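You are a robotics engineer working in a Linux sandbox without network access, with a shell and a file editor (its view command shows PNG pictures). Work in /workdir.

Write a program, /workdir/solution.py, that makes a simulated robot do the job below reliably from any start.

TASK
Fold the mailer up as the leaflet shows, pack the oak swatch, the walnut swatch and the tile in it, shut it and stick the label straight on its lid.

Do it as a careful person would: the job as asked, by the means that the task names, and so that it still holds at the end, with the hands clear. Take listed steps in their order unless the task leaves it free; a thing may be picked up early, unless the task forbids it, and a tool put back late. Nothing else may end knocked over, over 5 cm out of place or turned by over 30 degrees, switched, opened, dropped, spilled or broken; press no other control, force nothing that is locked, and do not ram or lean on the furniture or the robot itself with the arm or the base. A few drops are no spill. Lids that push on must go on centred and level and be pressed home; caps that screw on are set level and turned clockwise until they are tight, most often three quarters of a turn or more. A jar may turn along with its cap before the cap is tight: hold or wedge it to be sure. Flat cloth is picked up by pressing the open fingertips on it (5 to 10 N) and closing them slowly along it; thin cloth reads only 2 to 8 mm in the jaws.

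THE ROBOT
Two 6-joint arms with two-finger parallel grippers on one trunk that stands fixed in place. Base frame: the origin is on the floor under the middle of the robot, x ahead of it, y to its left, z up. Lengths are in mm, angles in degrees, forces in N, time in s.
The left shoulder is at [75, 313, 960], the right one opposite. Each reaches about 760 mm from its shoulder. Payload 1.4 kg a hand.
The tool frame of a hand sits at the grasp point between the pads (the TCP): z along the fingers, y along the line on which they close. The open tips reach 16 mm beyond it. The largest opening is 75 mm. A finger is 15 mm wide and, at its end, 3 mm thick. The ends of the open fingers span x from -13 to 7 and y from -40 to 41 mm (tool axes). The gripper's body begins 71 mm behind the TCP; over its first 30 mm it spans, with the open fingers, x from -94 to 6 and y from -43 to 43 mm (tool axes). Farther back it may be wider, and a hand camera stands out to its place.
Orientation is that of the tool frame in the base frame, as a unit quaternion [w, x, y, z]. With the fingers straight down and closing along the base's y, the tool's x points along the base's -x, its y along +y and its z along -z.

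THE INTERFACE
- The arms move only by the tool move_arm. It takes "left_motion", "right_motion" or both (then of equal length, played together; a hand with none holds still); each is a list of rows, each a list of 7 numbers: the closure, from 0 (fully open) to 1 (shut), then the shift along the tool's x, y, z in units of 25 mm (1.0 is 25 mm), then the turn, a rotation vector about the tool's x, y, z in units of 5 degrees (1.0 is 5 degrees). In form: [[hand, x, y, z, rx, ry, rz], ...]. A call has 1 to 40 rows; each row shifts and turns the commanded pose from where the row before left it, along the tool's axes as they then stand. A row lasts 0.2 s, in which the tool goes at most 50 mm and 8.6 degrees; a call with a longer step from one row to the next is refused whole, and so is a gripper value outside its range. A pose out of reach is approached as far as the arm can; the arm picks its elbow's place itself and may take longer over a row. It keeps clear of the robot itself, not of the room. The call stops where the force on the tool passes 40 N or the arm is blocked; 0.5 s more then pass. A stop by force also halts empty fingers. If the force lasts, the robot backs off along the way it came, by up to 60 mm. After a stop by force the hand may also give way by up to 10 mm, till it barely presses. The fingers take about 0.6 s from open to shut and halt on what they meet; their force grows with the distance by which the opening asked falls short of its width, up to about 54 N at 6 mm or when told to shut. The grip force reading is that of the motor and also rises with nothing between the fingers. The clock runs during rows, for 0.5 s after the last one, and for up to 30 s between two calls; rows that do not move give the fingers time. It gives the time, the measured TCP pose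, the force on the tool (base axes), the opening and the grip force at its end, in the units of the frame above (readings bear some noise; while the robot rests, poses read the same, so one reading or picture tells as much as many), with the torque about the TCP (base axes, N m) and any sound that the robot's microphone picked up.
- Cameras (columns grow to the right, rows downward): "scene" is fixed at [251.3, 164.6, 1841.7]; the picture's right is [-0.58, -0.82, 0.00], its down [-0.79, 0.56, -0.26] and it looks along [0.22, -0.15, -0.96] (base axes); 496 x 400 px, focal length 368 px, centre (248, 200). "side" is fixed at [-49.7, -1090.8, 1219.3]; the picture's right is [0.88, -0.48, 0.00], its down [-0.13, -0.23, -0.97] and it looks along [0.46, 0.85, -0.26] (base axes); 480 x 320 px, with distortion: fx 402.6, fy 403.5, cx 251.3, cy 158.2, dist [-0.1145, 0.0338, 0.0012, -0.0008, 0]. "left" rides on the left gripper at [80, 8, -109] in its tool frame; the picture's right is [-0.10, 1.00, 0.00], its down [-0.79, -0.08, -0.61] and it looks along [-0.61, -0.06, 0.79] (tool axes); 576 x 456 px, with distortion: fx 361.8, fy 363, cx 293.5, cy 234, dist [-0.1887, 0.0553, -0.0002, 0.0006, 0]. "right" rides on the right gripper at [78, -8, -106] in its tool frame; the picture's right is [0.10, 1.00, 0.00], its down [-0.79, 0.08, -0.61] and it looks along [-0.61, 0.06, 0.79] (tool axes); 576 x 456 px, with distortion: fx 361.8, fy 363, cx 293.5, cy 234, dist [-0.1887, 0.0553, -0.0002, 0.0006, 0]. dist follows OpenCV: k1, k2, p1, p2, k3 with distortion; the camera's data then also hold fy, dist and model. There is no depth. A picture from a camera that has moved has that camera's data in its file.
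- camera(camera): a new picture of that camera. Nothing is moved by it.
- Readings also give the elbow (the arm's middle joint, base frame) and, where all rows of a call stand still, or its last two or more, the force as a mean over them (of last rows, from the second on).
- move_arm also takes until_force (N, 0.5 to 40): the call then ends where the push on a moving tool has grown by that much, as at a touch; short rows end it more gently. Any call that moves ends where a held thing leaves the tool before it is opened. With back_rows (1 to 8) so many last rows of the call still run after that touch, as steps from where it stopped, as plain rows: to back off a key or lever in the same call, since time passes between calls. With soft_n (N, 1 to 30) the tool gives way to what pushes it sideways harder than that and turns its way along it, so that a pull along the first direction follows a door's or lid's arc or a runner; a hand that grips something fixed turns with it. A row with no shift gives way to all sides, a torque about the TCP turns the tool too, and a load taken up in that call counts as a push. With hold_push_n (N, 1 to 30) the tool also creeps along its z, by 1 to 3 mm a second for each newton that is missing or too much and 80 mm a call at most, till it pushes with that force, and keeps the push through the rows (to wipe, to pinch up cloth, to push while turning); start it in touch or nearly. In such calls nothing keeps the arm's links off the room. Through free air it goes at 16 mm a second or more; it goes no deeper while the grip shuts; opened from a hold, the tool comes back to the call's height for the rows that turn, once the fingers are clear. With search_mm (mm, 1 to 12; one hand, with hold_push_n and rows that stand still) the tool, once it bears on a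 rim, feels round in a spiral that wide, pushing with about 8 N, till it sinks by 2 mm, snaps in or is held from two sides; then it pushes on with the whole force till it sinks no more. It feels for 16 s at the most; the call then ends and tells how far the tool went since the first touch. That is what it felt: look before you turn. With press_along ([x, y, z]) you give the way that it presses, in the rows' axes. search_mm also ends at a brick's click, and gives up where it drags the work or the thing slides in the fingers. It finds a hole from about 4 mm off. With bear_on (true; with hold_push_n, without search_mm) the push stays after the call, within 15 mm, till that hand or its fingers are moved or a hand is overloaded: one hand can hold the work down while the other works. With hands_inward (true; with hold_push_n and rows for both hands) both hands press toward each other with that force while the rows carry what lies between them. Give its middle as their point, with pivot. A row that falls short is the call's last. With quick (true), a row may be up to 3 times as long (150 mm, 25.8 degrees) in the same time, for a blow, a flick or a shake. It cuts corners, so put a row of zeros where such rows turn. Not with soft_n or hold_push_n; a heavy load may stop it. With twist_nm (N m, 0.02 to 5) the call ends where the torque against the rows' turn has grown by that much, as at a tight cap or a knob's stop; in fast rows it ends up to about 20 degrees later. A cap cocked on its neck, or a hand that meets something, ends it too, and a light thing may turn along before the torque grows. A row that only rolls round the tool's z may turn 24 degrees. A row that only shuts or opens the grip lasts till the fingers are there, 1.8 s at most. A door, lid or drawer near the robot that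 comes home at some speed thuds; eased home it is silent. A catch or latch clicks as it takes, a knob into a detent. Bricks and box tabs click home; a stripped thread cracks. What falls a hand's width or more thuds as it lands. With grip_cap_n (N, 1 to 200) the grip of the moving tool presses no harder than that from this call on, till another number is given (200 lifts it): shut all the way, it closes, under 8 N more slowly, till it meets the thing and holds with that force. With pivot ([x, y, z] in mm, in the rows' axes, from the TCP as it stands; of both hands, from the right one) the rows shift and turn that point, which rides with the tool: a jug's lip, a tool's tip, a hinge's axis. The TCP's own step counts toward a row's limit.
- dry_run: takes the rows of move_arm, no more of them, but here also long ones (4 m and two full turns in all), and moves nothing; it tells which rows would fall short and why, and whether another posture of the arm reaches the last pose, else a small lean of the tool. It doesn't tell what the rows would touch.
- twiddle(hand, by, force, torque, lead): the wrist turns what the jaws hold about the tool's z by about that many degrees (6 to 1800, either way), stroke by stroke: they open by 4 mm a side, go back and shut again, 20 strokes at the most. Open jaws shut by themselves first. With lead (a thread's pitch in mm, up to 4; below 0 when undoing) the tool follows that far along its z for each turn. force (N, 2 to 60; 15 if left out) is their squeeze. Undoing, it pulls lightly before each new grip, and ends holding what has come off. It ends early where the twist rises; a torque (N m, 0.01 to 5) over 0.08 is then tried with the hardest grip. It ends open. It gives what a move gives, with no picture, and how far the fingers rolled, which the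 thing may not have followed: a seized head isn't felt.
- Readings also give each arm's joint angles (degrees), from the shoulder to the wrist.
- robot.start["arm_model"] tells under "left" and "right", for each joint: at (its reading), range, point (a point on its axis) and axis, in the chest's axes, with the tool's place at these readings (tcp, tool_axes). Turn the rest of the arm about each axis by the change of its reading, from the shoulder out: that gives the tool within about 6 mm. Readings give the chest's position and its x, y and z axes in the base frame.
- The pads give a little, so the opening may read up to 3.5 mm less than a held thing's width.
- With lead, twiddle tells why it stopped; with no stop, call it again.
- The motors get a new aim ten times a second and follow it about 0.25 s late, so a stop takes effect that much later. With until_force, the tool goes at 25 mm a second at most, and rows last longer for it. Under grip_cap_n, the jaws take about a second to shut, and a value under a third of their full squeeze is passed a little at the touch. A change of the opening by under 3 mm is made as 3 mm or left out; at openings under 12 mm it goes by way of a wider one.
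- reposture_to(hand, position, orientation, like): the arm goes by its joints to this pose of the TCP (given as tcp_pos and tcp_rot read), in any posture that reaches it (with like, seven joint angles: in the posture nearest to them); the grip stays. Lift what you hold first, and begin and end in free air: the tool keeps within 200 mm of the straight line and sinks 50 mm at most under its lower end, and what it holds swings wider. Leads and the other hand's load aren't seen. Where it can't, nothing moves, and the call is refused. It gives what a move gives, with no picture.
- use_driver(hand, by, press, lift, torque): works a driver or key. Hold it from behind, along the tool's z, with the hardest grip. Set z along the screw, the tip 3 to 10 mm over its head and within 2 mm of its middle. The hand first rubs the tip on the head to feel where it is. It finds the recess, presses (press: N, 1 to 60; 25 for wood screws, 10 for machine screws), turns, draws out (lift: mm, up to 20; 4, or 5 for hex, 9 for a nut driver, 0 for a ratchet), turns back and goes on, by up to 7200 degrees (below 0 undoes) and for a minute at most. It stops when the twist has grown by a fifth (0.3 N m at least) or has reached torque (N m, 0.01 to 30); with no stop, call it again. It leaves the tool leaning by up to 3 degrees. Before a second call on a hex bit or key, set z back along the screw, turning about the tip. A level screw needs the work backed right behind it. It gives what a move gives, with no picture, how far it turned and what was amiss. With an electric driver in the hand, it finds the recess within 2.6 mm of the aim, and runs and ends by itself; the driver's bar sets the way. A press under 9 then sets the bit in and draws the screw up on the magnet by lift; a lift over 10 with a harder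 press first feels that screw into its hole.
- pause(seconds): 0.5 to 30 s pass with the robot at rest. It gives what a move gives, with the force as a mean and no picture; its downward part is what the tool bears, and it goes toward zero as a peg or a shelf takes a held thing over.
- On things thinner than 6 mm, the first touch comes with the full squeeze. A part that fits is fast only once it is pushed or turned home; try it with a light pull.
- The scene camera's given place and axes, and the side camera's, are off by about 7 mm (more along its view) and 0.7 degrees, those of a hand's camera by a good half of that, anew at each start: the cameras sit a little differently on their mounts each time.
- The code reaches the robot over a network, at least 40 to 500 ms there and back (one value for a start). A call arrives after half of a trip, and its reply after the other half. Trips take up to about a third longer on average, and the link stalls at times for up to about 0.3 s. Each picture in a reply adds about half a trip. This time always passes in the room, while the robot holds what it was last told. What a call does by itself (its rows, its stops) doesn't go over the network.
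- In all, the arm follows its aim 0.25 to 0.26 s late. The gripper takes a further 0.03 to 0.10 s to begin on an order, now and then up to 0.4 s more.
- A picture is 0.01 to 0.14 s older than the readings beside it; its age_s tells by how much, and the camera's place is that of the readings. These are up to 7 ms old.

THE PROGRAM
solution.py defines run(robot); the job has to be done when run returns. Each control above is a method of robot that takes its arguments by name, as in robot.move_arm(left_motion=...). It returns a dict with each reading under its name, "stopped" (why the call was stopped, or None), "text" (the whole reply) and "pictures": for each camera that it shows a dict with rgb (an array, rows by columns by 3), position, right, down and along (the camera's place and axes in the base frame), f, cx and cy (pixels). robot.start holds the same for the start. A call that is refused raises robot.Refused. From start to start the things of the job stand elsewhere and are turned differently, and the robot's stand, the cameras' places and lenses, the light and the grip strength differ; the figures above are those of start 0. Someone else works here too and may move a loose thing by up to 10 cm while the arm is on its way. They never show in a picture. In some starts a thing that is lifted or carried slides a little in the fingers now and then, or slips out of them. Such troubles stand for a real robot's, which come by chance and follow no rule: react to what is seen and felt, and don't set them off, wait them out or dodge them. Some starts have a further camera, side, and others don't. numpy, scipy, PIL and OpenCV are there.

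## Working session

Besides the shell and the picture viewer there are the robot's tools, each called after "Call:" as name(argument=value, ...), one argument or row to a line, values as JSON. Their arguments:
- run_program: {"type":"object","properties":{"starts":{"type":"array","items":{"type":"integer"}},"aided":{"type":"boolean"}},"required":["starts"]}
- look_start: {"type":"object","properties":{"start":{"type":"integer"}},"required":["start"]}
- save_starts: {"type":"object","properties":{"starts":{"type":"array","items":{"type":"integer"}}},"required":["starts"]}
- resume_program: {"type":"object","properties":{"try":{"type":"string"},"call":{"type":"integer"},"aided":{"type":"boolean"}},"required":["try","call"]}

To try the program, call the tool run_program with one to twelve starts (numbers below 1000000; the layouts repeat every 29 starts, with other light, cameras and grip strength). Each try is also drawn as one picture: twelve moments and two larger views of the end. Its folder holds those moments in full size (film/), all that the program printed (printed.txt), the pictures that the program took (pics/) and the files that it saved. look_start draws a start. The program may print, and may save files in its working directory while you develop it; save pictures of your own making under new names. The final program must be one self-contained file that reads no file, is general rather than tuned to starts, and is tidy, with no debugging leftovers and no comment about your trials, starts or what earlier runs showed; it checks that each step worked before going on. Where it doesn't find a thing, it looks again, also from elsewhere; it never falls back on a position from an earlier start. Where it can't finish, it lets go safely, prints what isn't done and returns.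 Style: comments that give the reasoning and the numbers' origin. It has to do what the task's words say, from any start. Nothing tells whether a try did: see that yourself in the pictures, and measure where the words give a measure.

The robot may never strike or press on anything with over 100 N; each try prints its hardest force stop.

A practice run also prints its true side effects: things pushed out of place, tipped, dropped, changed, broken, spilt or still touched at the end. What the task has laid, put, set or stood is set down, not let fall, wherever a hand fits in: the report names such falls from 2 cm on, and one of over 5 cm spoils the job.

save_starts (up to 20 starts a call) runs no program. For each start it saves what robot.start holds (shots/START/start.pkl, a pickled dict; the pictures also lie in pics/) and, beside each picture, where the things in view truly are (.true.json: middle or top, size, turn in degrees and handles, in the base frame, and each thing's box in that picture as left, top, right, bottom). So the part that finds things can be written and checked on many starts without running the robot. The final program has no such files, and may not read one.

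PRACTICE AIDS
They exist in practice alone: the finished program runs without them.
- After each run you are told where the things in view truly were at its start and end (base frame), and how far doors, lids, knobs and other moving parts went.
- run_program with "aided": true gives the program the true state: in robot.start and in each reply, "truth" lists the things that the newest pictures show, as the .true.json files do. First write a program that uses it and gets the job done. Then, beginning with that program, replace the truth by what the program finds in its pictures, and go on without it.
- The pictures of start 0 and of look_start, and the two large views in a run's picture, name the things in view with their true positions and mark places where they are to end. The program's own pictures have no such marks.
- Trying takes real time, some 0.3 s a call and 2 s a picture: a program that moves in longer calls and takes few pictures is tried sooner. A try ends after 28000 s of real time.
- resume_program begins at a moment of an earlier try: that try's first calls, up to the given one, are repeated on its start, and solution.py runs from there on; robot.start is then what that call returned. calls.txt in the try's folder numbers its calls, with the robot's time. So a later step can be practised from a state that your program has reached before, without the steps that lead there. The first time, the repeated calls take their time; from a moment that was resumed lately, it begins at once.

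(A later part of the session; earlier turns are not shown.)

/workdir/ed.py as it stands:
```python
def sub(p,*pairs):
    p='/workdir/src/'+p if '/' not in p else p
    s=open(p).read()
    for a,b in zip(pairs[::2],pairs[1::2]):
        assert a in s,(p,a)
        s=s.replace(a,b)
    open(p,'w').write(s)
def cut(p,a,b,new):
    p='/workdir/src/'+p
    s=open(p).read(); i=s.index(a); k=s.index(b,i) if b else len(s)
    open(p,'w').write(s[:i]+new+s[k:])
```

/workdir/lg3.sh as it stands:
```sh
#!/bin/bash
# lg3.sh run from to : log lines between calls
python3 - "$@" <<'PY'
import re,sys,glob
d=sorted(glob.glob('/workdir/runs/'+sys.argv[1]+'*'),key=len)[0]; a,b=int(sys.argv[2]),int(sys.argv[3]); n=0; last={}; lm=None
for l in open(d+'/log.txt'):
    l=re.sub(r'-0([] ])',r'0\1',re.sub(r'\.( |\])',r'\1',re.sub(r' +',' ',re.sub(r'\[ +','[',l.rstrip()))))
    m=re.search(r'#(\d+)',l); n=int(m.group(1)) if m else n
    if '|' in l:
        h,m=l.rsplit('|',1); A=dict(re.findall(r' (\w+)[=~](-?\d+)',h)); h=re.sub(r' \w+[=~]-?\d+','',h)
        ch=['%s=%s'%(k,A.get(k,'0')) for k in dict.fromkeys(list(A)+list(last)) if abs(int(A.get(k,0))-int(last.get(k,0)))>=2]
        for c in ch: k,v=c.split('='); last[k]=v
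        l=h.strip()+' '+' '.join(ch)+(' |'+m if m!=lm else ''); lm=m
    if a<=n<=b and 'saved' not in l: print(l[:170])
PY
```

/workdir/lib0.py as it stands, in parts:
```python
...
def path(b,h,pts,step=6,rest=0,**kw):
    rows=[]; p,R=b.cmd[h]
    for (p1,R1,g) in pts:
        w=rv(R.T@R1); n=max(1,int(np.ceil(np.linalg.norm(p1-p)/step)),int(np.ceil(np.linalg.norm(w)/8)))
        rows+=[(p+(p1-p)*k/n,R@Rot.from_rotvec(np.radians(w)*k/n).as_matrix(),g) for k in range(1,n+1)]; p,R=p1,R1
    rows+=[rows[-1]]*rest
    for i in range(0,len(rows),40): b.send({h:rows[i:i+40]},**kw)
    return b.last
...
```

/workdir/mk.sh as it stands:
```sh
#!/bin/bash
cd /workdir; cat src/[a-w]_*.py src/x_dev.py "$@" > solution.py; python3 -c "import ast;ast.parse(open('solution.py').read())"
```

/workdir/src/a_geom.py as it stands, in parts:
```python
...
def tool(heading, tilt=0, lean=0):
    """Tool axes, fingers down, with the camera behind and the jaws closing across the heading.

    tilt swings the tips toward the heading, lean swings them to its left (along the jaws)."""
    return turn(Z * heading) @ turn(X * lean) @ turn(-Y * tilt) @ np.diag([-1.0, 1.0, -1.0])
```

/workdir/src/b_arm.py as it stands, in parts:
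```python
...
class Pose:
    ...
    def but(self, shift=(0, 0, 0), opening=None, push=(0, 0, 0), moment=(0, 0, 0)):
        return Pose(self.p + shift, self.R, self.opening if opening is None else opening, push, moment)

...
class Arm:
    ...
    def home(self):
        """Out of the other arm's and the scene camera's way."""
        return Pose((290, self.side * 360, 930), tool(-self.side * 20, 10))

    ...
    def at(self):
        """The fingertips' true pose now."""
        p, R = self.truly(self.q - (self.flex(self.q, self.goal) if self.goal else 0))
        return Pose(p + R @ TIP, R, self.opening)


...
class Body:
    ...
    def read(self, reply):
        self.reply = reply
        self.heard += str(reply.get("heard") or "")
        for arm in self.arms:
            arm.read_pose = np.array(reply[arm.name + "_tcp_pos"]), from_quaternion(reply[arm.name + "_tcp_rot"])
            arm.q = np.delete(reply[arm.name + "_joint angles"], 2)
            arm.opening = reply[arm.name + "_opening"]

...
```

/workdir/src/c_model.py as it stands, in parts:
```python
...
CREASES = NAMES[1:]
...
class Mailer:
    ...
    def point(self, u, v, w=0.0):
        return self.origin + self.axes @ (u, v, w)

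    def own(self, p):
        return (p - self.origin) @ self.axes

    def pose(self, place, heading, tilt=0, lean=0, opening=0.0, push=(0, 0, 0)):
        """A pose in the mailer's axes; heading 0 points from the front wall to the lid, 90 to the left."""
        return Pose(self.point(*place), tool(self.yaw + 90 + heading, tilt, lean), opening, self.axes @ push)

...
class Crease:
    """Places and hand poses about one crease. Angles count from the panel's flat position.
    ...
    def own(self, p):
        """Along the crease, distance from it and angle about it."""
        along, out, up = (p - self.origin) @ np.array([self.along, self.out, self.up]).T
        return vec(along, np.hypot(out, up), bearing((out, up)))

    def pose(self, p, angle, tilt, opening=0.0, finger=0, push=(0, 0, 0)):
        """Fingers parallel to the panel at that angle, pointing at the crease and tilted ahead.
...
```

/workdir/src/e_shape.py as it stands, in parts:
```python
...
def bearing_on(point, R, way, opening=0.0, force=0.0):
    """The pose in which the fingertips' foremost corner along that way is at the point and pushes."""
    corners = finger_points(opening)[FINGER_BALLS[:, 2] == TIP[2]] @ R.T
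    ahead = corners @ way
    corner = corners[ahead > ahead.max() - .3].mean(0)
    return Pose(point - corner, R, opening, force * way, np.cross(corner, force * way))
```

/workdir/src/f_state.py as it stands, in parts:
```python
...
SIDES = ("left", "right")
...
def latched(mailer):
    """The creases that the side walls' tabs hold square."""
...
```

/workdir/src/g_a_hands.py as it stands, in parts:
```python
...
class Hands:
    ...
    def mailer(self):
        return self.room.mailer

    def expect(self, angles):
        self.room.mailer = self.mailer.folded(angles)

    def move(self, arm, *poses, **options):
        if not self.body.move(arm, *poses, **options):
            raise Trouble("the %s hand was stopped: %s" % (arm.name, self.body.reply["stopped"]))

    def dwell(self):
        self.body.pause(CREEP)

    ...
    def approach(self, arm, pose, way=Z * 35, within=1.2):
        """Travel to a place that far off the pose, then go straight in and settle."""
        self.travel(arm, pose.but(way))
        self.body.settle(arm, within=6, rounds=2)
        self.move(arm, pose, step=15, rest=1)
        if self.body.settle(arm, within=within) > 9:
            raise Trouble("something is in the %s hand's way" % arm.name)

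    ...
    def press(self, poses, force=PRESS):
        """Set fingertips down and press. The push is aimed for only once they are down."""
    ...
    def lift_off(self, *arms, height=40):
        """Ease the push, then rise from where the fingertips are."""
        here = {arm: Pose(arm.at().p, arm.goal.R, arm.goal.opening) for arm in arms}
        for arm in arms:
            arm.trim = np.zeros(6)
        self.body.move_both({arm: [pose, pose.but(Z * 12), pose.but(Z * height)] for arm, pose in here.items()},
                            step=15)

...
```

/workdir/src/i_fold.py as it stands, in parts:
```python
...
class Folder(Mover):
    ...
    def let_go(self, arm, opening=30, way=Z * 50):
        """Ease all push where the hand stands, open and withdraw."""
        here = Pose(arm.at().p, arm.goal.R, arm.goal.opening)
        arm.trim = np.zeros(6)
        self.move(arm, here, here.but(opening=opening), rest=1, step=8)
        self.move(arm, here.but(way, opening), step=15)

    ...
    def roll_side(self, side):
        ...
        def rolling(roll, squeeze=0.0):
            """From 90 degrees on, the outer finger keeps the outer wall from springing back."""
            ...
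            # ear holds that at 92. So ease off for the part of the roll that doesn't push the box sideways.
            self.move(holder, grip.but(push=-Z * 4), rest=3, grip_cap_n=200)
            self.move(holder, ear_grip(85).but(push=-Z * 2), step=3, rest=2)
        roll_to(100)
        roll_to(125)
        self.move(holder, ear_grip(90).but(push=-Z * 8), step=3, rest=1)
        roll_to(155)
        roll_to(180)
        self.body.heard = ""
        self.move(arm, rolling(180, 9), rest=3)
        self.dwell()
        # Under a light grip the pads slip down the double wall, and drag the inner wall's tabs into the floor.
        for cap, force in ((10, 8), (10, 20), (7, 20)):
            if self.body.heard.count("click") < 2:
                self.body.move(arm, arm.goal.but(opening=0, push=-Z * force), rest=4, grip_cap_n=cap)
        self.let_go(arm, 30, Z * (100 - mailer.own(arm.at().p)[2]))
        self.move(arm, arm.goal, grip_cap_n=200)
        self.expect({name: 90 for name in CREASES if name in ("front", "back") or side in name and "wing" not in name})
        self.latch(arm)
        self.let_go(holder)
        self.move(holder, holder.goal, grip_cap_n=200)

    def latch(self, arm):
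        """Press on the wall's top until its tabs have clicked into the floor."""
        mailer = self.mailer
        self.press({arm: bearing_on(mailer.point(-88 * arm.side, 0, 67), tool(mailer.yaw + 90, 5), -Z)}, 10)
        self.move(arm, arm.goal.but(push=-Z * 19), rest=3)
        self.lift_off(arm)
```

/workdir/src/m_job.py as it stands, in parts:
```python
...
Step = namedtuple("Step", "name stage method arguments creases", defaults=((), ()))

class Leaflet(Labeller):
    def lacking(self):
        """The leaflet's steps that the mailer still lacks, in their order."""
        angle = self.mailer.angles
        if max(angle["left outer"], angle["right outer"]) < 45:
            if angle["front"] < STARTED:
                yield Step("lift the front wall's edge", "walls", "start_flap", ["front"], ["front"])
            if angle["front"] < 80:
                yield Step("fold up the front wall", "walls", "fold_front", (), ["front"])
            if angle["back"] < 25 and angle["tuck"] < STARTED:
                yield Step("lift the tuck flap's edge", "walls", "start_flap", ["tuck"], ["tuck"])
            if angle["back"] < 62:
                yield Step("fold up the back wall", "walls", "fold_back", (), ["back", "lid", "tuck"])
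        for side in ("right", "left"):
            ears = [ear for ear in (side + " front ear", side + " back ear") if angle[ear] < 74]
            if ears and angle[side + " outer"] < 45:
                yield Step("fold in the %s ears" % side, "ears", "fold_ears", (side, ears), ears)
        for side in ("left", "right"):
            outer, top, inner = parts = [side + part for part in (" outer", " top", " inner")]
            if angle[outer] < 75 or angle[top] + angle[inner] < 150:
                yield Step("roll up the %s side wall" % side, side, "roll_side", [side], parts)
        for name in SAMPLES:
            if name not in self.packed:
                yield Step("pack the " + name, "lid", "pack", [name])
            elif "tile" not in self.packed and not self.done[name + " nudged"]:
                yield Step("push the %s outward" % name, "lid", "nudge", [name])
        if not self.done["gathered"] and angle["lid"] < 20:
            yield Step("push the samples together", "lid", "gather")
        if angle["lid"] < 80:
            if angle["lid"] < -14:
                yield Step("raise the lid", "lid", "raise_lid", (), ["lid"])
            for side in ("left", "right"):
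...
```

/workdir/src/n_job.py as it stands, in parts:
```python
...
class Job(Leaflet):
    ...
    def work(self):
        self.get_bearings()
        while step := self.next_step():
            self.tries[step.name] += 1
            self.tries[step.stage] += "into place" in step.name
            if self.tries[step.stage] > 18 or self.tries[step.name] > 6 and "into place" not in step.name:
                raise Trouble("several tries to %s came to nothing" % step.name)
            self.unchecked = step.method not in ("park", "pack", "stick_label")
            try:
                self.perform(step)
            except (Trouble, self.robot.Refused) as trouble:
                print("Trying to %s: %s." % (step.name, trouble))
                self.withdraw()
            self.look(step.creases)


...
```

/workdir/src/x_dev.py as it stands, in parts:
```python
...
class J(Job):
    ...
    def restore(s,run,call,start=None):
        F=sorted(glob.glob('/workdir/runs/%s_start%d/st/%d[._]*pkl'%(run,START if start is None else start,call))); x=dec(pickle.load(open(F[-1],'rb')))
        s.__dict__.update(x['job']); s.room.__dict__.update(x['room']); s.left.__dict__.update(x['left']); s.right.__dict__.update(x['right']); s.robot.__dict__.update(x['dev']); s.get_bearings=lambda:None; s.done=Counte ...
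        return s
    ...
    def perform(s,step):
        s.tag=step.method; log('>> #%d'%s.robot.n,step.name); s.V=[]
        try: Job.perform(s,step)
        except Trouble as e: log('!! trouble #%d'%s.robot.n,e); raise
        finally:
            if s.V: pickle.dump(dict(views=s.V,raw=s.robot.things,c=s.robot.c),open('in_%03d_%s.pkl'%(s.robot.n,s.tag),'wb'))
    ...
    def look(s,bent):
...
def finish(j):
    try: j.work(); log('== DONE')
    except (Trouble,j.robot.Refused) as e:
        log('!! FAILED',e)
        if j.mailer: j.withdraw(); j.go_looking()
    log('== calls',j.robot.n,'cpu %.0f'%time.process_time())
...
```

```bash
cd /workdir && ./lg3.sh 079 428 480 | grep -v settled
```

```text
#430 press l [-92 3 74] e[-4 -4 0] F[2 4 0] o0 F=86 B=89 RFe=88 LFe=90 RBe=88 LBe=90 Lo=90 Lt=70 Li=108 lid=-46 tuck=10 | 412 34 741 y-78 t0
#433 press l [-89 7 70] e[-1 0 2] F[0 0 11] o0 
#434 run l [-88 7 71] e[0 0 3] F[0 1 20] o0 
#435 lift_off l [-93 1 105] e[-5 -6 -6] F[-1 -2 -2] o0 
== try -29 19
#437 press l [-94 -27 75] e[-6 -5 1] F[0 0 1] o0 
#439 press l [-88 -22 70] e[0 0 2] F[-3 -3 12] o0 
#440 run l [-88 -22 70] e[0 0 3] F[0 1 22] o0 
#441 lift_off l [-93 -26 106] e[-5 -4 -4] F[5 4 -1] o0 
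== try 29 19
#443 press l [-93 32 71] e[-5 -4 -2] F[-3 -2 2] o0 
#446 press l [-88 37 70] e[0 1 3] F[0 -2 9] o0 
#447 run l [-88 37 71] e[0 1 4] F[2 1 20] o0 
#448 lift_off l [-93 33 105] e[-6 -5 -7] F[-1 -1 -1] o0 
== try 0 28
#450 press l [-94 4 75] e[-6 -3 1] F[-1 0 1] o0 
#453 press l [-88 8 70] e[0 1 3] F[0 2 11] o0  | 412 33 741 y-78 t0
#454 run l [-89 6 71] e[-1 -1 3] F[-1 0 28] o0 
#455 lift_off l [-95 1 106] e[-6 -5 -4] F[-1 0 -1] o0  | 412 34 741 y-78 t0
== try -29 28
#457 press l [-94 -26 76] e[-6 -3 2] F[-1 1 2] o0 
#460 press l [-86 -21 71] e[2 1 3] F[1 1 12] o0 
#461 run l [-87 -24 69] e[1 -2 2] F[0 0 28] o0  | 412 33 741 y-78 t0
#462 lift_off l [-93 -28 106] e[-6 -4 -3] F[0 0 -1] o0  | 411 34 741 y-78 t0
== try 29 28
#464 press l [-94 32 73] e[-6 -4 -1] F[0 -1 1] o0 
#467 press l [-89 36 70] e[-1 0 2] F[1 5 12] o0 
#468 run l [-90 34 70] e[-2 -2 2] F[1 1 30] o0 Li=106
#469 lift_off l [-94 30 104] e[-5 -4 -6] F[-1 0 0] o0 
look roll_side tuck=7 Rw=-2 Lt=90 Li=90 | 408 32 0 y282 off [-1.1 -0.6] 0.2
```

```bash
cd /workdir && sed -n 140,181p src/c_model.py; cat > e43.py <<'EOF'
def run(robot):
    j=J(robot).restore('078',428)
    arm=j.left; mailer=j.mailer; side='left'; s=-1
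    crease = Crease(mailer, side + " outer")
    def astride(opening): return crease.pose(mailer.point(s*90,-7,24), 90, 25, opening, 0)
    j.approach(arm, astride(30), Z*55, within=1.5)
    j.move(arm, astride(0), rest=3)
    for cap, force in ((200,8),(10, 8), (10, 20), (7, 20)):
        if j.body.heard.count("click") < 2:
            j.body.move(arm, arm.goal.but(opening=0, push=-Z * force), rest=4, grip_cap_n=cap)
    j.let_go(arm, 30, Z * (100 - mailer.own(arm.at().p)[2]))
    j.move(arm, arm.goal, grip_cap_n=200)
EOF
```

```text
class Crease:
    """Places and hand poses about one crease. Angles count from the panel's flat position.

    facing (1 or -1) says whether the hand faces along the crease's u or v, or against it."""

    def __init__(self, mailer, name, facing=1):
        parent, point, away, _ = PANELS[name]
        R, t = (each[NAMES.index(parent)] for each in mailer.frames())
        self.origin, self.out, self.up = R @ (*point, 0) + t, R @ (*away, 0), R[:, 2]
        self.along = R @ (abs(away[1]), abs(away[0]), 0)
        self.ahead, self.axis = facing * self.along, np.cross(self.out, self.up)

    def radial(self, angle):
        return cos(angle) * self.out + sin(angle) * self.up

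    def flat(self, along, out, up=0.0):
        return self.origin + along * self.along + out * self.out + up * self.up

    def polar(self, along, radius, angle, inward=0.0):
        return self.flat(along, 0) + radius * self.radial(angle) + inward * self.radial(angle + 90)

    def own(self, p):
        """Along the crease, distance from it and angle about it."""
        along, out, up = (p - self.origin) @ np.array([self.along, self.out, self.up]).T
        return vec(along, np.hypot(out, up), bearing((out, up)))

    def pose(self, p, angle, tilt, opening=0.0, finger=0, push=(0, 0, 0)):
        """Fingers parallel to the panel at that angle, pointing at the crease and tilted ahead.

        At p is the leading corner of the inner fingertip (finger 1), of the outer one (-1) or between them."""
        z = cos(tilt) * -self.radial(angle) + sin(tilt) * self.ahead
        x = cos(tilt) * -self.ahead - sin(tilt) * self.radial(angle)
        to_finger = finger * opening / 2 * self.radial(angle + 90)
        return Pose(p - to_finger - TIP_HALF * np.sign(tilt) * x, np.array([x, np.cross(z, x), z]).T, opening,
                    push, np.cross(to_finger, push))


def flap_depth(name):
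    """From a panel's crease to its far edge, without the inner walls' tabs."""
    _, point, away, outline = PANELS[name]
    return float(((np.array(outline) - point) @ away).max()) - 2 * ("inner" in name)
```

```bash
cd /workdir && sed -i 's/s\*90,-7,24/s*90,-7,26/' e43.py && ./mk.sh e43.py
```

```text
(no output)
```

Call:
resume_program(
  try="078_start28",
  call=428,
  aided=true,
)

```text
start 28: the program ran to its end; ended at 960 s after 10 calls; force stops 0; side effects: none; picture: runs/080_start28/film.png
truly, at the start (base frame, mm): mailer middle [332.0, 24.0, 741.0], turned -87.0 degrees; oak swatch middle [568.0, 296.0, 748.0], turned 144.0 degrees; mailer inside top [336.0, 24.0, 743.0], turned -87.0 degrees; walnut swatch middle [284.0, 295.0, 748.0], turned 113.0 degrees; tile middle [292.0, 408.0, 748.0], turned 107.0 degrees; label middle [395.0, -359.0, 815.0], turned -64.0 degrees; mailer left inner wall middle [322.0, 218.0, 741.0], turned to 0.0 degrees (shut 90.0, open 0.0); mailer right front ear middle [252.0, -96.0, 741.0], turned to -0.0 degrees (shut 90.0, open 0.0); mailer front wall middle [245.0, 19.0, 741.0], turned to 0.0 degrees (shut 90.0, open 0.0); mailer left wall top middle [323.0, 183.0, 741.0], turned to 0.0 degrees (shut 90.0, open 0.0); mailer right outer wall middle [339.0, -101.0, 741.0], turned to -0.0 degrees (shut 90.0, open 0.0); mailer left outer wall middle [325.0, 149.0, 741.0], turned to -0.0 degrees (shut 90.0, open 0.0); mailer right wall top middle [341.0, -136.0, 741.0], turned to 0.0 degrees (shut 90.0, open 0.0); mailer left front ear middle [239.0, 134.0, 741.0], turned to -0.0 degrees (shut 90.0, open 0.0); mailer right inner wall middle [343.0, -170.0, 741.0], turned to 0.0 degrees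 (shut 90.0, open 0.0); mailer left back ear middle [412.0, 143.0, 741.0], turned to 0.0 degrees (shut 90.0, open 0.0)
truly, at the end (base frame, mm): mailer middle [411.0, 36.0, 741.0], turned -78.0 degrees; oak swatch middle [595.0, 374.0, 748.0], turned -172.0 degrees; mailer inside top [415.0, 37.0, 743.0], turned -78.0 degrees; walnut swatch middle [363.0, 463.0, 748.0], turned -152.0 degrees; tile middle [292.0, 408.0, 748.0], turned 107.0 degrees; label middle [395.0, -359.0, 815.0], turned -64.0 degrees; mailer left wall top middle [393.0, 124.0, 805.0], turned to 81.8 degrees (shut 90.0, open 0.0); mailer left inner wall middle [393.0, 120.0, 774.0], turned to 97.5 degrees (shut 90.0, open 0.0); mailer left outer wall middle [392.0, 127.0, 773.0], turned to 89.6 degrees (shut 90.0, open 0.0); mailer left front ear middle [361.0, 117.0, 773.0], turned to 89.5 degrees (shut 90.0, open 0.0); mailer left back ear middle [425.0, 131.0, 773.0], turned to 89.5 degrees (shut 90.0, open 0.0); mailer left lid wing middle [488.0, 159.0, 841.0], turned to -1.2 degrees (shut 90.0, open 0.0); mailer front wall middle [354.0, 24.0, 773.0], turned to 87.7 degrees (shut 90.0, open 0.0); mailer back wall middle [468.0, 48.0, 773.0], turned to 87.5 degrees (shut 90.0, open 0.0); mailer lid middle [509.0, 56.0, 842.0], turned to -45.0 degrees (shut 90.0, open 0.0); mailer tuck flap middle [565.0, 68.0, 901.0], turned to 9.8 degrees (shut 90.0, open 0.0)
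truly, parts that move: mailer left inner wall turns from 90 (shut) to 0 (open) degrees: 0 at the start, 0 to 111.3 on the way, 97.5 at the end; mailer right front ear turns from 90 (shut) to 0 (open) degrees: -0 at the start, -0 to 88.4 on the way, 88.2 at the end; mailer front wall turns from 90 (shut) to 0 (open) degrees: 0 at the start, 0 to 87.7 on the way, 87.7 at the end; mailer left wall top turns from 90 (shut) to 0 (open) degrees: 0 at the start, 0 to 81.9 on the way, 81.8 at the end; mailer right outer wall turns from 90 (shut) to 0 (open) degrees: -0 at the start, -0 to 0.4 on the way, 0.4 at the end; mailer left outer wall turns from 90 (shut) to 0 (open) degrees: -0 at the start, -0 to 90 on the way, 89.6 at the end; mailer right wall top turns from 90 (shut) to 0 (open) degrees: 0 at the start, -0.3 to 0 on the way, -0.3 at the end; mailer left front ear turns from 90 (shut) to 0 (open) degrees: -0 at the start, -0 to 89.6 on the way, 89.5 at the end
```

```bash
cd /workdir && ./lg3.sh 080 428 480
```

```text
#429 settled l [-94 -4 85] e[-4 -4 1] F[0 0 1] o30 F=86 B=89 RFe=88 LFe=90 RBe=88 LBe=90 Lo=90 Lt=70 Li=108 lid=-46 tuck=10 | 412 34 741 y-78 t0
#430 approach l [-95 -6 29] e[-5 -6 0] F[0 0 0] o30 
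#431 settled l [-90 -1 29] e[0 0 0] F[-1 1 1] o30 
#432 run l [-90 1 29] e[0 1 0] F[0 0 1] o8 B=87 Li=111 | 413 35 742 y-78 t0
#433 run l [-90 2 30] e[0 3 1] F[1 1 9] o8 
#434 run l [-90 1 30] e[0 2 1] F[-1 0 8] o9 
#435 click, click
#435 run l [-89 1 27] e[1 2 -2] F[0 0 17] o9 Lt=82 Li=98 | 412 35 742 y-78 t0
#436 let_go l [-93 -2 26] e[-3 -3 -1] F[-1 -1 0] o30 F=88 | 411 36 741 y-78 t0
#437 let_go l [-95 -4 94] e[-6 -5 -6] F[2 1 -2] o30 
#438 run l [-95 -3 94] e[-5 -5 -6] F[0 0 -2] o30 
```

```bash
cd /workdir && cat ed.py && python3 - <<'EOF'
from ed import *
cut('i_fold','        self.body.heard = ""\n        self.move(arm, rolling(180, 9), rest=3)','@@END','') if False else None
s=open('src/i_fold.py').read()
i=s.index('        self.body.heard = ""\n')
s=s[:i]+'''        self.move(arm, rolling(180, 9), rest=3)
        self.dwell()
        self.expect({name: 90 for name in CREASES if name in ("front", "back") or side in name and "wing" not in name})
        self.drag_tabs(arm)
        self.let_go(holder)
        self.move(holder, holder.goal, grip_cap_n=200)

    def seat_tabs(self, side):
        """Tabs that stand beside their slots come over them when the double wall is squeezed squarely."""
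        arm = getattr(self, side)
        astride = Crease(self.mailer, side + " outer").pose(self.mailer.point(-90 * arm.side, -7, 26), 90, 25, 30)
        self.approach(arm, astride, Z * 55, within=1.5)
        self.move(arm, astride.but(opening=0), astride.but(opening=0, push=-Z * 8), rest=3)
        self.drag_tabs(arm)
        self.done[side + " seated"] += 1

    def drag_tabs(self, arm):
        """Under a light grip the pads slip down the double wall, and drag the inner wall's tabs into the floor."""
        mailer = self.mailer
        for cap, force in ((10, 8), (10, 20), (7, 20)):
            if self.body.heard.count("click") < 2:
                self.body.move(arm, arm.goal.but(opening=0, push=-Z * force), rest=4, grip_cap_n=cap)
        self.let_go(arm, 30, Z * (100 - mailer.own(arm.at().p)[2]))
        self.move(arm, arm.goal, grip_cap_n=200)
        self.press({arm: bearing_on(mailer.point(-88 * arm.side, 0, 67), tool(mailer.yaw + 90, 5), -Z)}, 10)
        self.move(arm, arm.goal.but(push=-Z * 19), rest=3)
        self.lift_off(arm)
'''
open('src/i_fold.py','w').write(s)
EOF
python3 - <<'EOF'
import sys; sys.path.insert(0,'/workdir')
def sub(f,a,b):
    s=open('/workdir/src/'+f+'.py').read(); assert s.count(a)==1,(f,a,s.count(a)); open('/workdir/src/'+f+'.py','w').write(s.replace(a,b))
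sub('m_job','''                yield Step("roll up the %s side wall" % side, side, "roll_side", [side], parts)
''','''                yield Step("roll up the %s side wall" % side, side, "roll_side", [side], parts)
            elif self.loose(side) and self.done[side + " seated"] < 3:
                yield Step("press the %s wall's tabs home" % side, side, "seat_tabs", [side], parts)
''')
sub('m_job','''class Leaflet(Labeller):
''','''class Leaflet(Labeller):
    def loose(self, side):
        """Whether that wall is rolled up, but its two tabs haven't both been heard to click home."""
        return side + " outer" in latched(self.mailer) and self.done[side + " clicks"] < 2

''')
sub('n_job','''            try:
                self.perform(step)
''','''            self.body.heard = ""
            try:
                self.perform(step)
''')
sub('n_job','''            self.look(step.creases)
''','''            self.done[step.stage + " clicks"] += self.body.heard.count("click")
            may_spring = [side + part for side in SIDES if self.loose(side) for part in (" outer", " top", " inner")]
            self.look([*step.creases, *may_spring])
''')
EOF
cat > e44.py <<'EOF'
def run(robot):
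    j=J(robot).restore('078',428)
    finish(j)
EOF
./mk.sh e44.py
```

```text
def sub(p,*pairs):
    p='/workdir/src/'+p if '/' not in p else p
    s=open(p).read()
    for a,b in zip(pairs[::2],pairs[1::2]):
        assert a in s,(p,a)
        s=s.replace(a,b)
    open(p,'w').write(s)
def cut(p,a,b,new):
    p='/workdir/src/'+p
    s=open(p).read(); i=s.index(a); k=s.index(b,i) if b else len(s)
    open(p,'w').write(s[:i]+new+s[k:])
```

Call:
resume_program(
  try="078_start28",
  call=428,
  aided=true,
)

```text
start 28: the program ran to its end; ended at 2075 s after 527 calls; force stops 3, the hardest at 40 N; side effects: none; picture: runs/081_start28/film.png
truly, at the start (base frame, mm): mailer middle [332.0, 24.0, 741.0], turned -87.0 degrees; oak swatch middle [568.0, 296.0, 748.0], turned 144.0 degrees; mailer inside top [336.0, 24.0, 743.0], turned -87.0 degrees; walnut swatch middle [284.0, 295.0, 748.0], turned 113.0 degrees; tile middle [292.0, 408.0, 748.0], turned 107.0 degrees; label middle [395.0, -359.0, 815.0], turned -64.0 degrees; mailer left inner wall middle [322.0, 218.0, 741.0], turned to 0.0 degrees (shut 90.0, open 0.0); mailer right front ear middle [252.0, -96.0, 741.0], turned to -0.0 degrees (shut 90.0, open 0.0); mailer front wall middle [245.0, 19.0, 741.0], turned to 0.0 degrees (shut 90.0, open 0.0); mailer left wall top middle [323.0, 183.0, 741.0], turned to 0.0 degrees (shut 90.0, open 0.0); mailer right outer wall middle [339.0, -101.0, 741.0], turned to -0.0 degrees (shut 90.0, open 0.0); mailer left outer wall middle [325.0, 149.0, 741.0], turned to -0.0 degrees (shut 90.0, open 0.0); mailer right wall top middle [341.0, -136.0, 741.0], turned to 0.0 degrees (shut 90.0, open 0.0); mailer left front ear middle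 [239.0, 134.0, 741.0], turned to -0.0 degrees (shut 90.0, open 0.0); mailer right inner wall middle [343.0, -170.0, 741.0], turned to 0.0 degrees (shut 90.0, open 0.0); mailer left back ear middle [412.0, 143.0, 741.0], turned to 0.0 degrees (shut 90.0, open 0.0)
truly, at the end (base frame, mm): mailer middle [379.0, 3.0, 741.0], turned -86.0 degrees; walnut swatch middle [372.0, -35.0, 751.0], turned -179.0 degrees; tile middle [385.0, 11.0, 751.0], turned 1.0 degrees; label middle [385.0, -16.0, 804.0], turned -86.0 degrees; label feeder middle [439.0, -338.0, 777.0], turned -64.0 degrees; mailer left wall top middle [373.0, 93.0, 805.0], turned to 89.4 degrees (shut 90.0, open 0.0); mailer right wall top middle [386.0, -87.0, 805.0], turned to 85.5 degrees (shut 90.0, open 0.0); mailer right front ear middle [354.0, -89.0, 772.0], turned to 89.5 degrees (shut 90.0, open 0.0); mailer left outer wall middle [373.0, 97.0, 773.0], turned to 89.6 degrees (shut 90.0, open 0.0); mailer right outer wall middle [386.0, -90.0, 773.0], turned to 89.6 degrees (shut 90.0, open 0.0); mailer left lid wing middle [375.0, 84.0, 779.0], turned to 93.1 degrees (shut 90.0, open 0.0); mailer left inner wall middle [373.0, 90.0, 774.0], turned to 89.9 degrees (shut 90.0, open 0.0); mailer right inner wall middle [386.0, -83.0, 774.0], turned to 93.8 degrees (shut 90.0, open 0.0); mailer right lid wing middle [386.0, -77.0, 779.0], turned to 92.4 degrees (shut 90.0, open 0.0); mailer right back ear middle [417.0, -84.0, 771.0], turned to 89.5 degrees (shut 90.0, open 0.0); mailer lid middle [380.0, 3.0, 802.0], turned to 91.2 degrees (shut 90.0, open 0.0)
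truly, parts that move: mailer left inner wall turns from 90 (shut) to 0 (open) degrees: 0 at the start, 0 to 108.6 on the way, 89.9 at the end; mailer right front ear turns from 90 (shut) to 0 (open) degrees: -0 at the start, -0 to 90 on the way, 89.5 at the end; mailer front wall turns from 90 (shut) to 0 (open) degrees: 0 at the start, 0 to 90 on the way, 89.2 at the end; mailer left wall top turns from 90 (shut) to 0 (open) degrees: 0 at the start, 0 to 92.9 on the way, 89.4 at the end; mailer right outer wall turns from 90 (shut) to 0 (open) degrees: -0 at the start, -0 to 90.4 on the way, 89.6 at the end; mailer left outer wall turns from 90 (shut) to 0 (open) degrees: -0 at the start, -0 to 90.4 on the way, 89.6 at the end; mailer right wall top turns from 90 (shut) to 0 (open) degrees: 0 at the start, -0.3 to 99.4 on the way, 85.5 at the end; mailer left front ear turns from 90 (shut) to 0 (open) degrees: -0 at the start, -0 to 90 on the way, 89.5 at the end
```

```bash
cd /workdir && ./lg4.sh 081 | cut -c1-150
```

```text
== 081_start28
#428 press left 's tabs home F=87 B=88 lid=-45 tuck=8 RFe=90 RBe=90 LFe=90 LBe=90 Lo=90 Lt=90 Li=90; #458 carry RFe=87; #480 roll right F=90 RFe=90 Ro
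11:19
```

```bash
cd /workdir && cat src/l_label.py; cat lg4.sh | head -30
```

```text
# ---------------------------------------------------------------- the label

PEEL_EDGE = -11.5       # where the label leaves the feeder, from its middle; 24 mm stand out
CORNER = vec(31, 11)    # the fingertips hold it this far beside its middle, and this far from that line
LABEL_U = 20.0


class LabelGrip:
    """Jaws above and below a near corner of the label (end 1: the right one).

    The camera is on their right (side 1) or left, and skew turns them in their own plane."""

    def __init__(self, end, side, skew):
        self.end, self.side, self.skew = end, side, skew

    def holding(self, label, slope, opening=0.0):
        """The label lies flat but for that corner, which is bent up by the slope."""
        place = vec(self.end * CORNER[0], PEEL_EDGE - CORNER[1] * cos(slope), CORNER[1] * sin(slope))
        return Pose(label.centre + label.axes @ place,
                    tool(label.yaw + 90 + 90 * self.side, self.skew, self.side * (slope - 90)), opening)

    def taking(self, label, slope):
        """Before the label, with the lower fingertip under it, gripping it, peeling it, and clear of the feeder."""
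        grip, axes = self.holding(label, slope), label.axes * (self.end, 1, 1)
        lower = label.centre + axes @ (CORNER[0], PEEL_EDGE - CORNER[1] - 2, -7)
        under = Pose(lower + 15 * grip.R[:, 1] * np.sign(grip.R[2, 1]), grip.R, 30)
        peeled = grip.swung(label.centre + axes @ (24, 0, 0), -14 * self.end * axes[:, 1])
        return [under.but(axes @ (0, -30, 0)), under, grip, peeled,
                peeled.but(axes @ (-12, 0, 40)), peeled.but(axes @ (-20, 0, 85))]

    def laying(self, label, slope):
        """The label slopes straight out of the jaws, so its far edge touches first; then it is let down flat."""
        edge, R = label.centre + label.axes @ (0, LABEL[1] / 2, 0), self.holding(label, slope).R

        def hanging(angle):
            hinge = edge + (LABEL[1] / 2 - PEEL_EDGE) * label.axes @ (0, -cos(angle), sin(angle))
            return Pose(self.holding(label, slope).p + hinge - label.centre - PEEL_EDGE * label.axes[:, 1], R)

        return [hanging(slope).but(Z * 45)] + [hanging(angle) for angle in np.linspace(slope + 6, 0, 6)]


class Labeller(Shutter):
    """The leaflet's step 8."""

    def label_place(self):
        """As in the leaflet: a little to the right of the lid's middle, to be read from the front."""
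        return Box(self.mailer.point(LABEL_U, 4, LID_TOP), LABEL, self.mailer.axes)

    def laying_slope(self, grip):
        """The flattest slope at which the hand can lay the label, or None."""
        return next((slope for slope in (22, 28, 35, 42, 50)
                     if self.room.margin(self.right, grip.laying(self.label_place(), slope), ("lid",)) > 3), None)

    def take_label(self, label):
        """Peel the label off by a corner. Pulled by the middle or straight out, it takes the feeder along."""
        arm, best = self.right, (0, None, None)
        options = product(((-1, -15), (-1, -30), (-1, -38), (1, 0), (1, 15)), (25, 33, 42, 52, 62))
        for (side, skew), slope in sorted(options, key=lambda each: abs(each[0][1] + 15) + abs(each[1] - 33)):
            grip = LabelGrip(1, side, skew)
            margin = self.room.margin(arm, grip.taking(label, slope), ("feeder",))
            if margin > best[0] and self.laying_slope(grip):
                best = margin, grip, slope
            if best[0] > 14:
                break
        _, grip, slope = best
        if not grip:
            raise Trouble("the label is out of reach")
        before, under, held, *away = grip.taking(label, slope)
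        self.approach(arm, before, label.axes @ (0, -10, 25))
        self.move(arm, under, step=8, rest=1)
        self.body.settle(arm, within=1.5)
        self.move(arm, under.toward(held, .5), held, step=3, rest=2)
        self.label_grip = grip
        self.move(arm, *[pose.but(push=Z * 1.5) for pose in away], step=4, rest=1)

    def label_slip(self, grip, slope):
        """By what shift and turn the label is off in the jaws, as the left hand's camera sees it."""
        held, label = self.right.at(), self.label_place()
        # It sticks out of the jaws and droops by about 7 degrees.
        axes = held.R @ grip.holding(label, slope).R.T @ label.axes @ turn(-X * (slope + 7))
        corner = vec(grip.end * CORNER[0], PEEL_EDGE - CORNER[1], 0)
        hanging = Box(held.p - axes @ corner, LABEL, axes)
        for place in ((-20, 50, 200), (-45, 95, 215)):
            if self.view_from(self.left, self.middle() + place, self.middle() + Z * 60, -25):
                view = self.hand_view(self.left)
                seen = fit_top(view, whiteness(view, 7), hanging, (30, 22, 14, 8, 4, 3), (8, 8, 5, 15, 10, 15))
                if seen:
                    slid = (seen.centre + seen.axes @ corner - held.p) @ seen.axes
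                    return label.axes @ (slid * (1, 1, 0)), rotvec(axes.T @ seen.axes)[2]
        on_feeder, self.label = self.label, None
        self.spot_label(self.scene(), .5)
        if self.label:
            self.label_grip = None
            raise Trouble("the label has stayed on the feeder")
        self.label = on_feeder
        return np.zeros(3), 0

    def lay_label(self, grip):
        """Lay the label down, pin it with the left hand and draw the right one out from under its corner."""
        arm, place = self.right, self.label_place()
        slope = self.laying_slope(grip) or 35
        self.approach(arm, grip.laying(place, slope)[0], Z * 30)
        shift, swivel = self.label_slip(grip, slope)
        # Up to 2 degrees and 8 mm of what is seen may be due to the label's curl.
        swivel, shift = swivel * (abs(swivel) > 2), shift * (norm(shift) > 8)
        pinched = grip.holding(place, slope).p
        _, *down = [pose.swung(pinched, -Z * swivel).but(-shift) for pose in grip.laying(place, slope)]
        self.move(arm, down[0], step=8, rest=1)
        self.body.settle(arm, within=1)
        self.move(arm, *down[1:], step=3, rest=1)
        self.press({self.left: bearing_on(self.mailer.point(LABEL_U - 18, 8, LID_TOP), tool(self.mailer.yaw - 20, 42), -Z)}, 8)
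        up = arm.goal.R[:, 1] * np.sign(arm.goal.R[2, 1])
        free = arm.goal.but(up * 7, 14)
        self.label_grip = self.label = None
        self.move(arm, free, rest=1)
        self.move(arm, free.but(place.axes @ (0, -30, 3)), free.but(place.axes @ (20, -45, 30)), step=6)
        self.lift_off(self.left)

    def smooth_label(self):
        """Press it on all over, from the middle outward. Rubbing would push the light box about."""
        arm, label = self.left, self.laid or self.label_place()

        def dab(u, v):
            return bearing_on(label.centre + label.axes @ (u, v, 0), tool(self.mailer.yaw + 45, 24), -Z)

        self.approach(arm, dab(0, 0).but(Z * 16), Z * 20, within=2)
        for u, v in product((0, 16, 32, -16, -32), (0, 24, -24)):
            pose = dab(u, v)
            self.move(arm, arm.goal.but(), arm.goal.but(Z * (pose.p[2] + 24 - arm.goal.p[2])), pose.but(Z * 16), step=10, rest=2)
            self.move(arm, pose, pose.but(push=-Z * 10), step=4, rest=2)
        self.lift_off(arm)
        self.done["smoothed"] += 1

    def stick_label(self):
        if not self.label_grip:
            self.take_label(self.label)
        self.lay_label(self.label_grip)
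#!/bin/bash
# compact step log of the last run (or of run $1)
n=${1:-$(ls /workdir/runs | tail -1 | cut -c1-3)}
for d in /workdir/runs/${n}_*; do echo "== $(basename $d)"; python3 - "$d" <<'PY'
import re,sys
last={};out=[]
for l in open(sys.argv[1]+'/log.txt'):
    l=re.sub(r'-0([] ])',r'0\1',re.sub(r'\.( |\])',r'\1',re.sub(r' +',' ',re.sub(r'\[ +','[',l.rstrip()))))
    if l.startswith('>>'):
        t=re.sub(r'\b(the|fold|in|up|into place|swatch|aside|wall|side|flap|mailer|blank|to place)\b ?','',l[3:]); out.append(re.sub(r'\[.*','',t).strip())
    elif l.startswith('look') and out:
        h,m=l.rsplit('|',1); A=dict(re.findall(r' (\w+)[=~](-?\d+)',h))
        ch=['%s=%s'%(k,A.get(k,'0')) for k in dict.fromkeys(list(A)+list(last)) if abs(int(A.get(k,0))-int(last.get(k,0)))>=3]
        for c in ch: k,v=c.split('='); last[k]=v
        o=[round(float(x)) for x in re.findall(r'-?[\d.]+',m.split('off')[1])]
        out[-1]+=' '+' '.join(ch)+(' off%s'%o if max(map(abs,o))>7 else '')+(' @'+' '.join(m.split()[:2]+m.split()[3:4]) if 0 else '')
    elif l.startswith('!!') and out:
        if 'heard:' in l or 'trouble' in l and 'stopped in' in l: continue
        if 'force on the tool' in l and 'trouble' not in l: out[-1]+=' F'+re.search(r'#\d+',l)[0][1:]+l.split('(')[1][0]; continue
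        if 'held thing left' in l: continue
        l=re.sub(r'stopped stopped in row \d+ |\(the readings.*|; the commanded.*|the force on the tool passed its limit at|the ','',l[3:]); out[-1]+=' <'+l[:70]+'>'
    elif l.startswith('=='): out.append(l[:120])
print('; '.join(out))
PY
grep -A60 Traceback $d/printed.txt | tail -3; done; date +%H:%M
```

View /workdir/runs/081_start28/film.png

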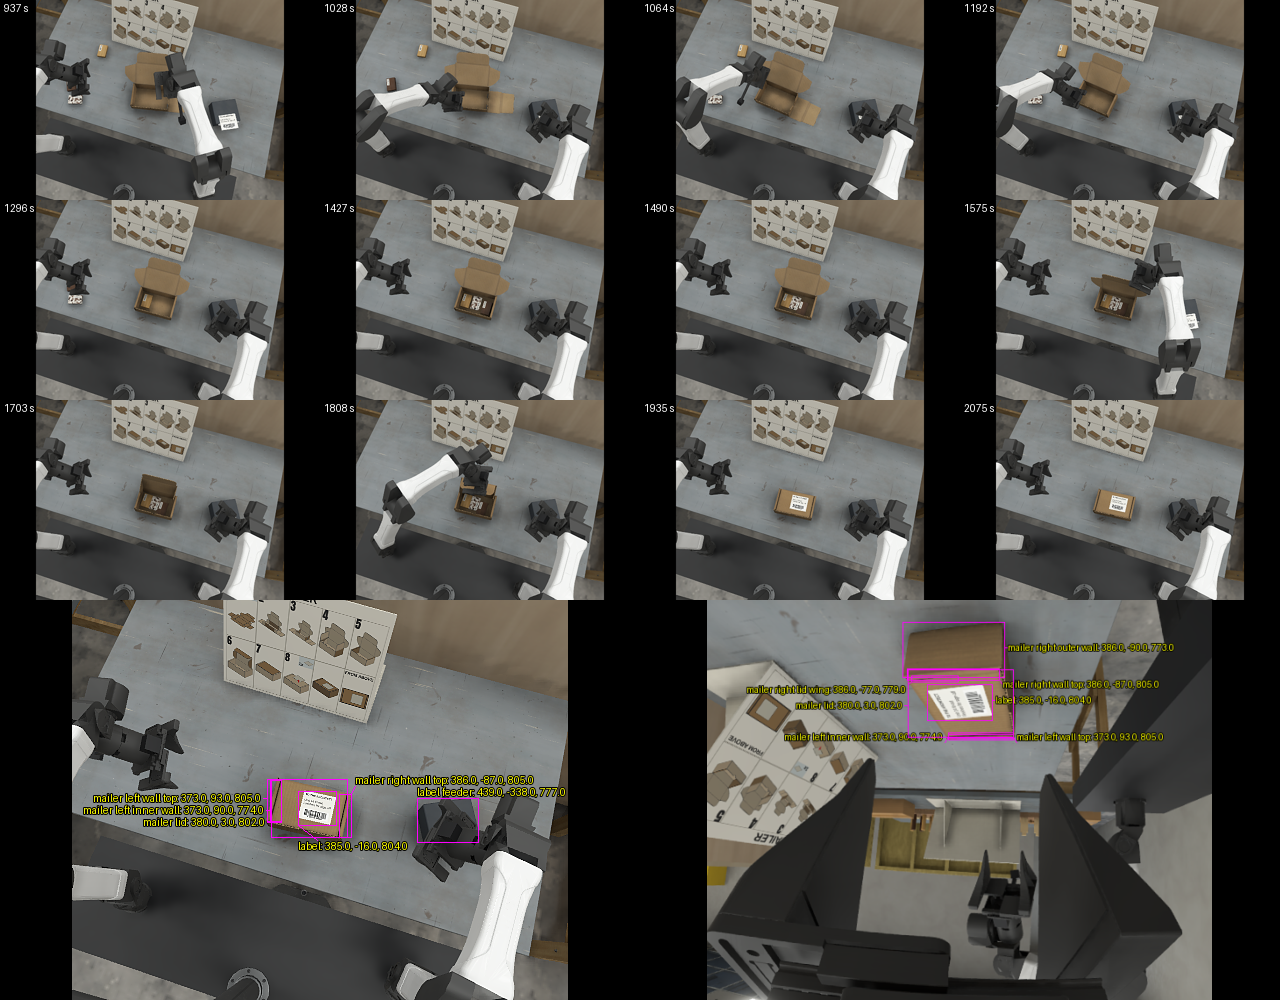

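```bash
cd /workdir && rm -rf bak_1120 && cp -r src bak_1120 && ./mk.sh && df -h /workdir | tail -1 && du -sh runs
```

```text
/dev/vda        252G  9.6G   72G  12% /
7.8G	runs
```

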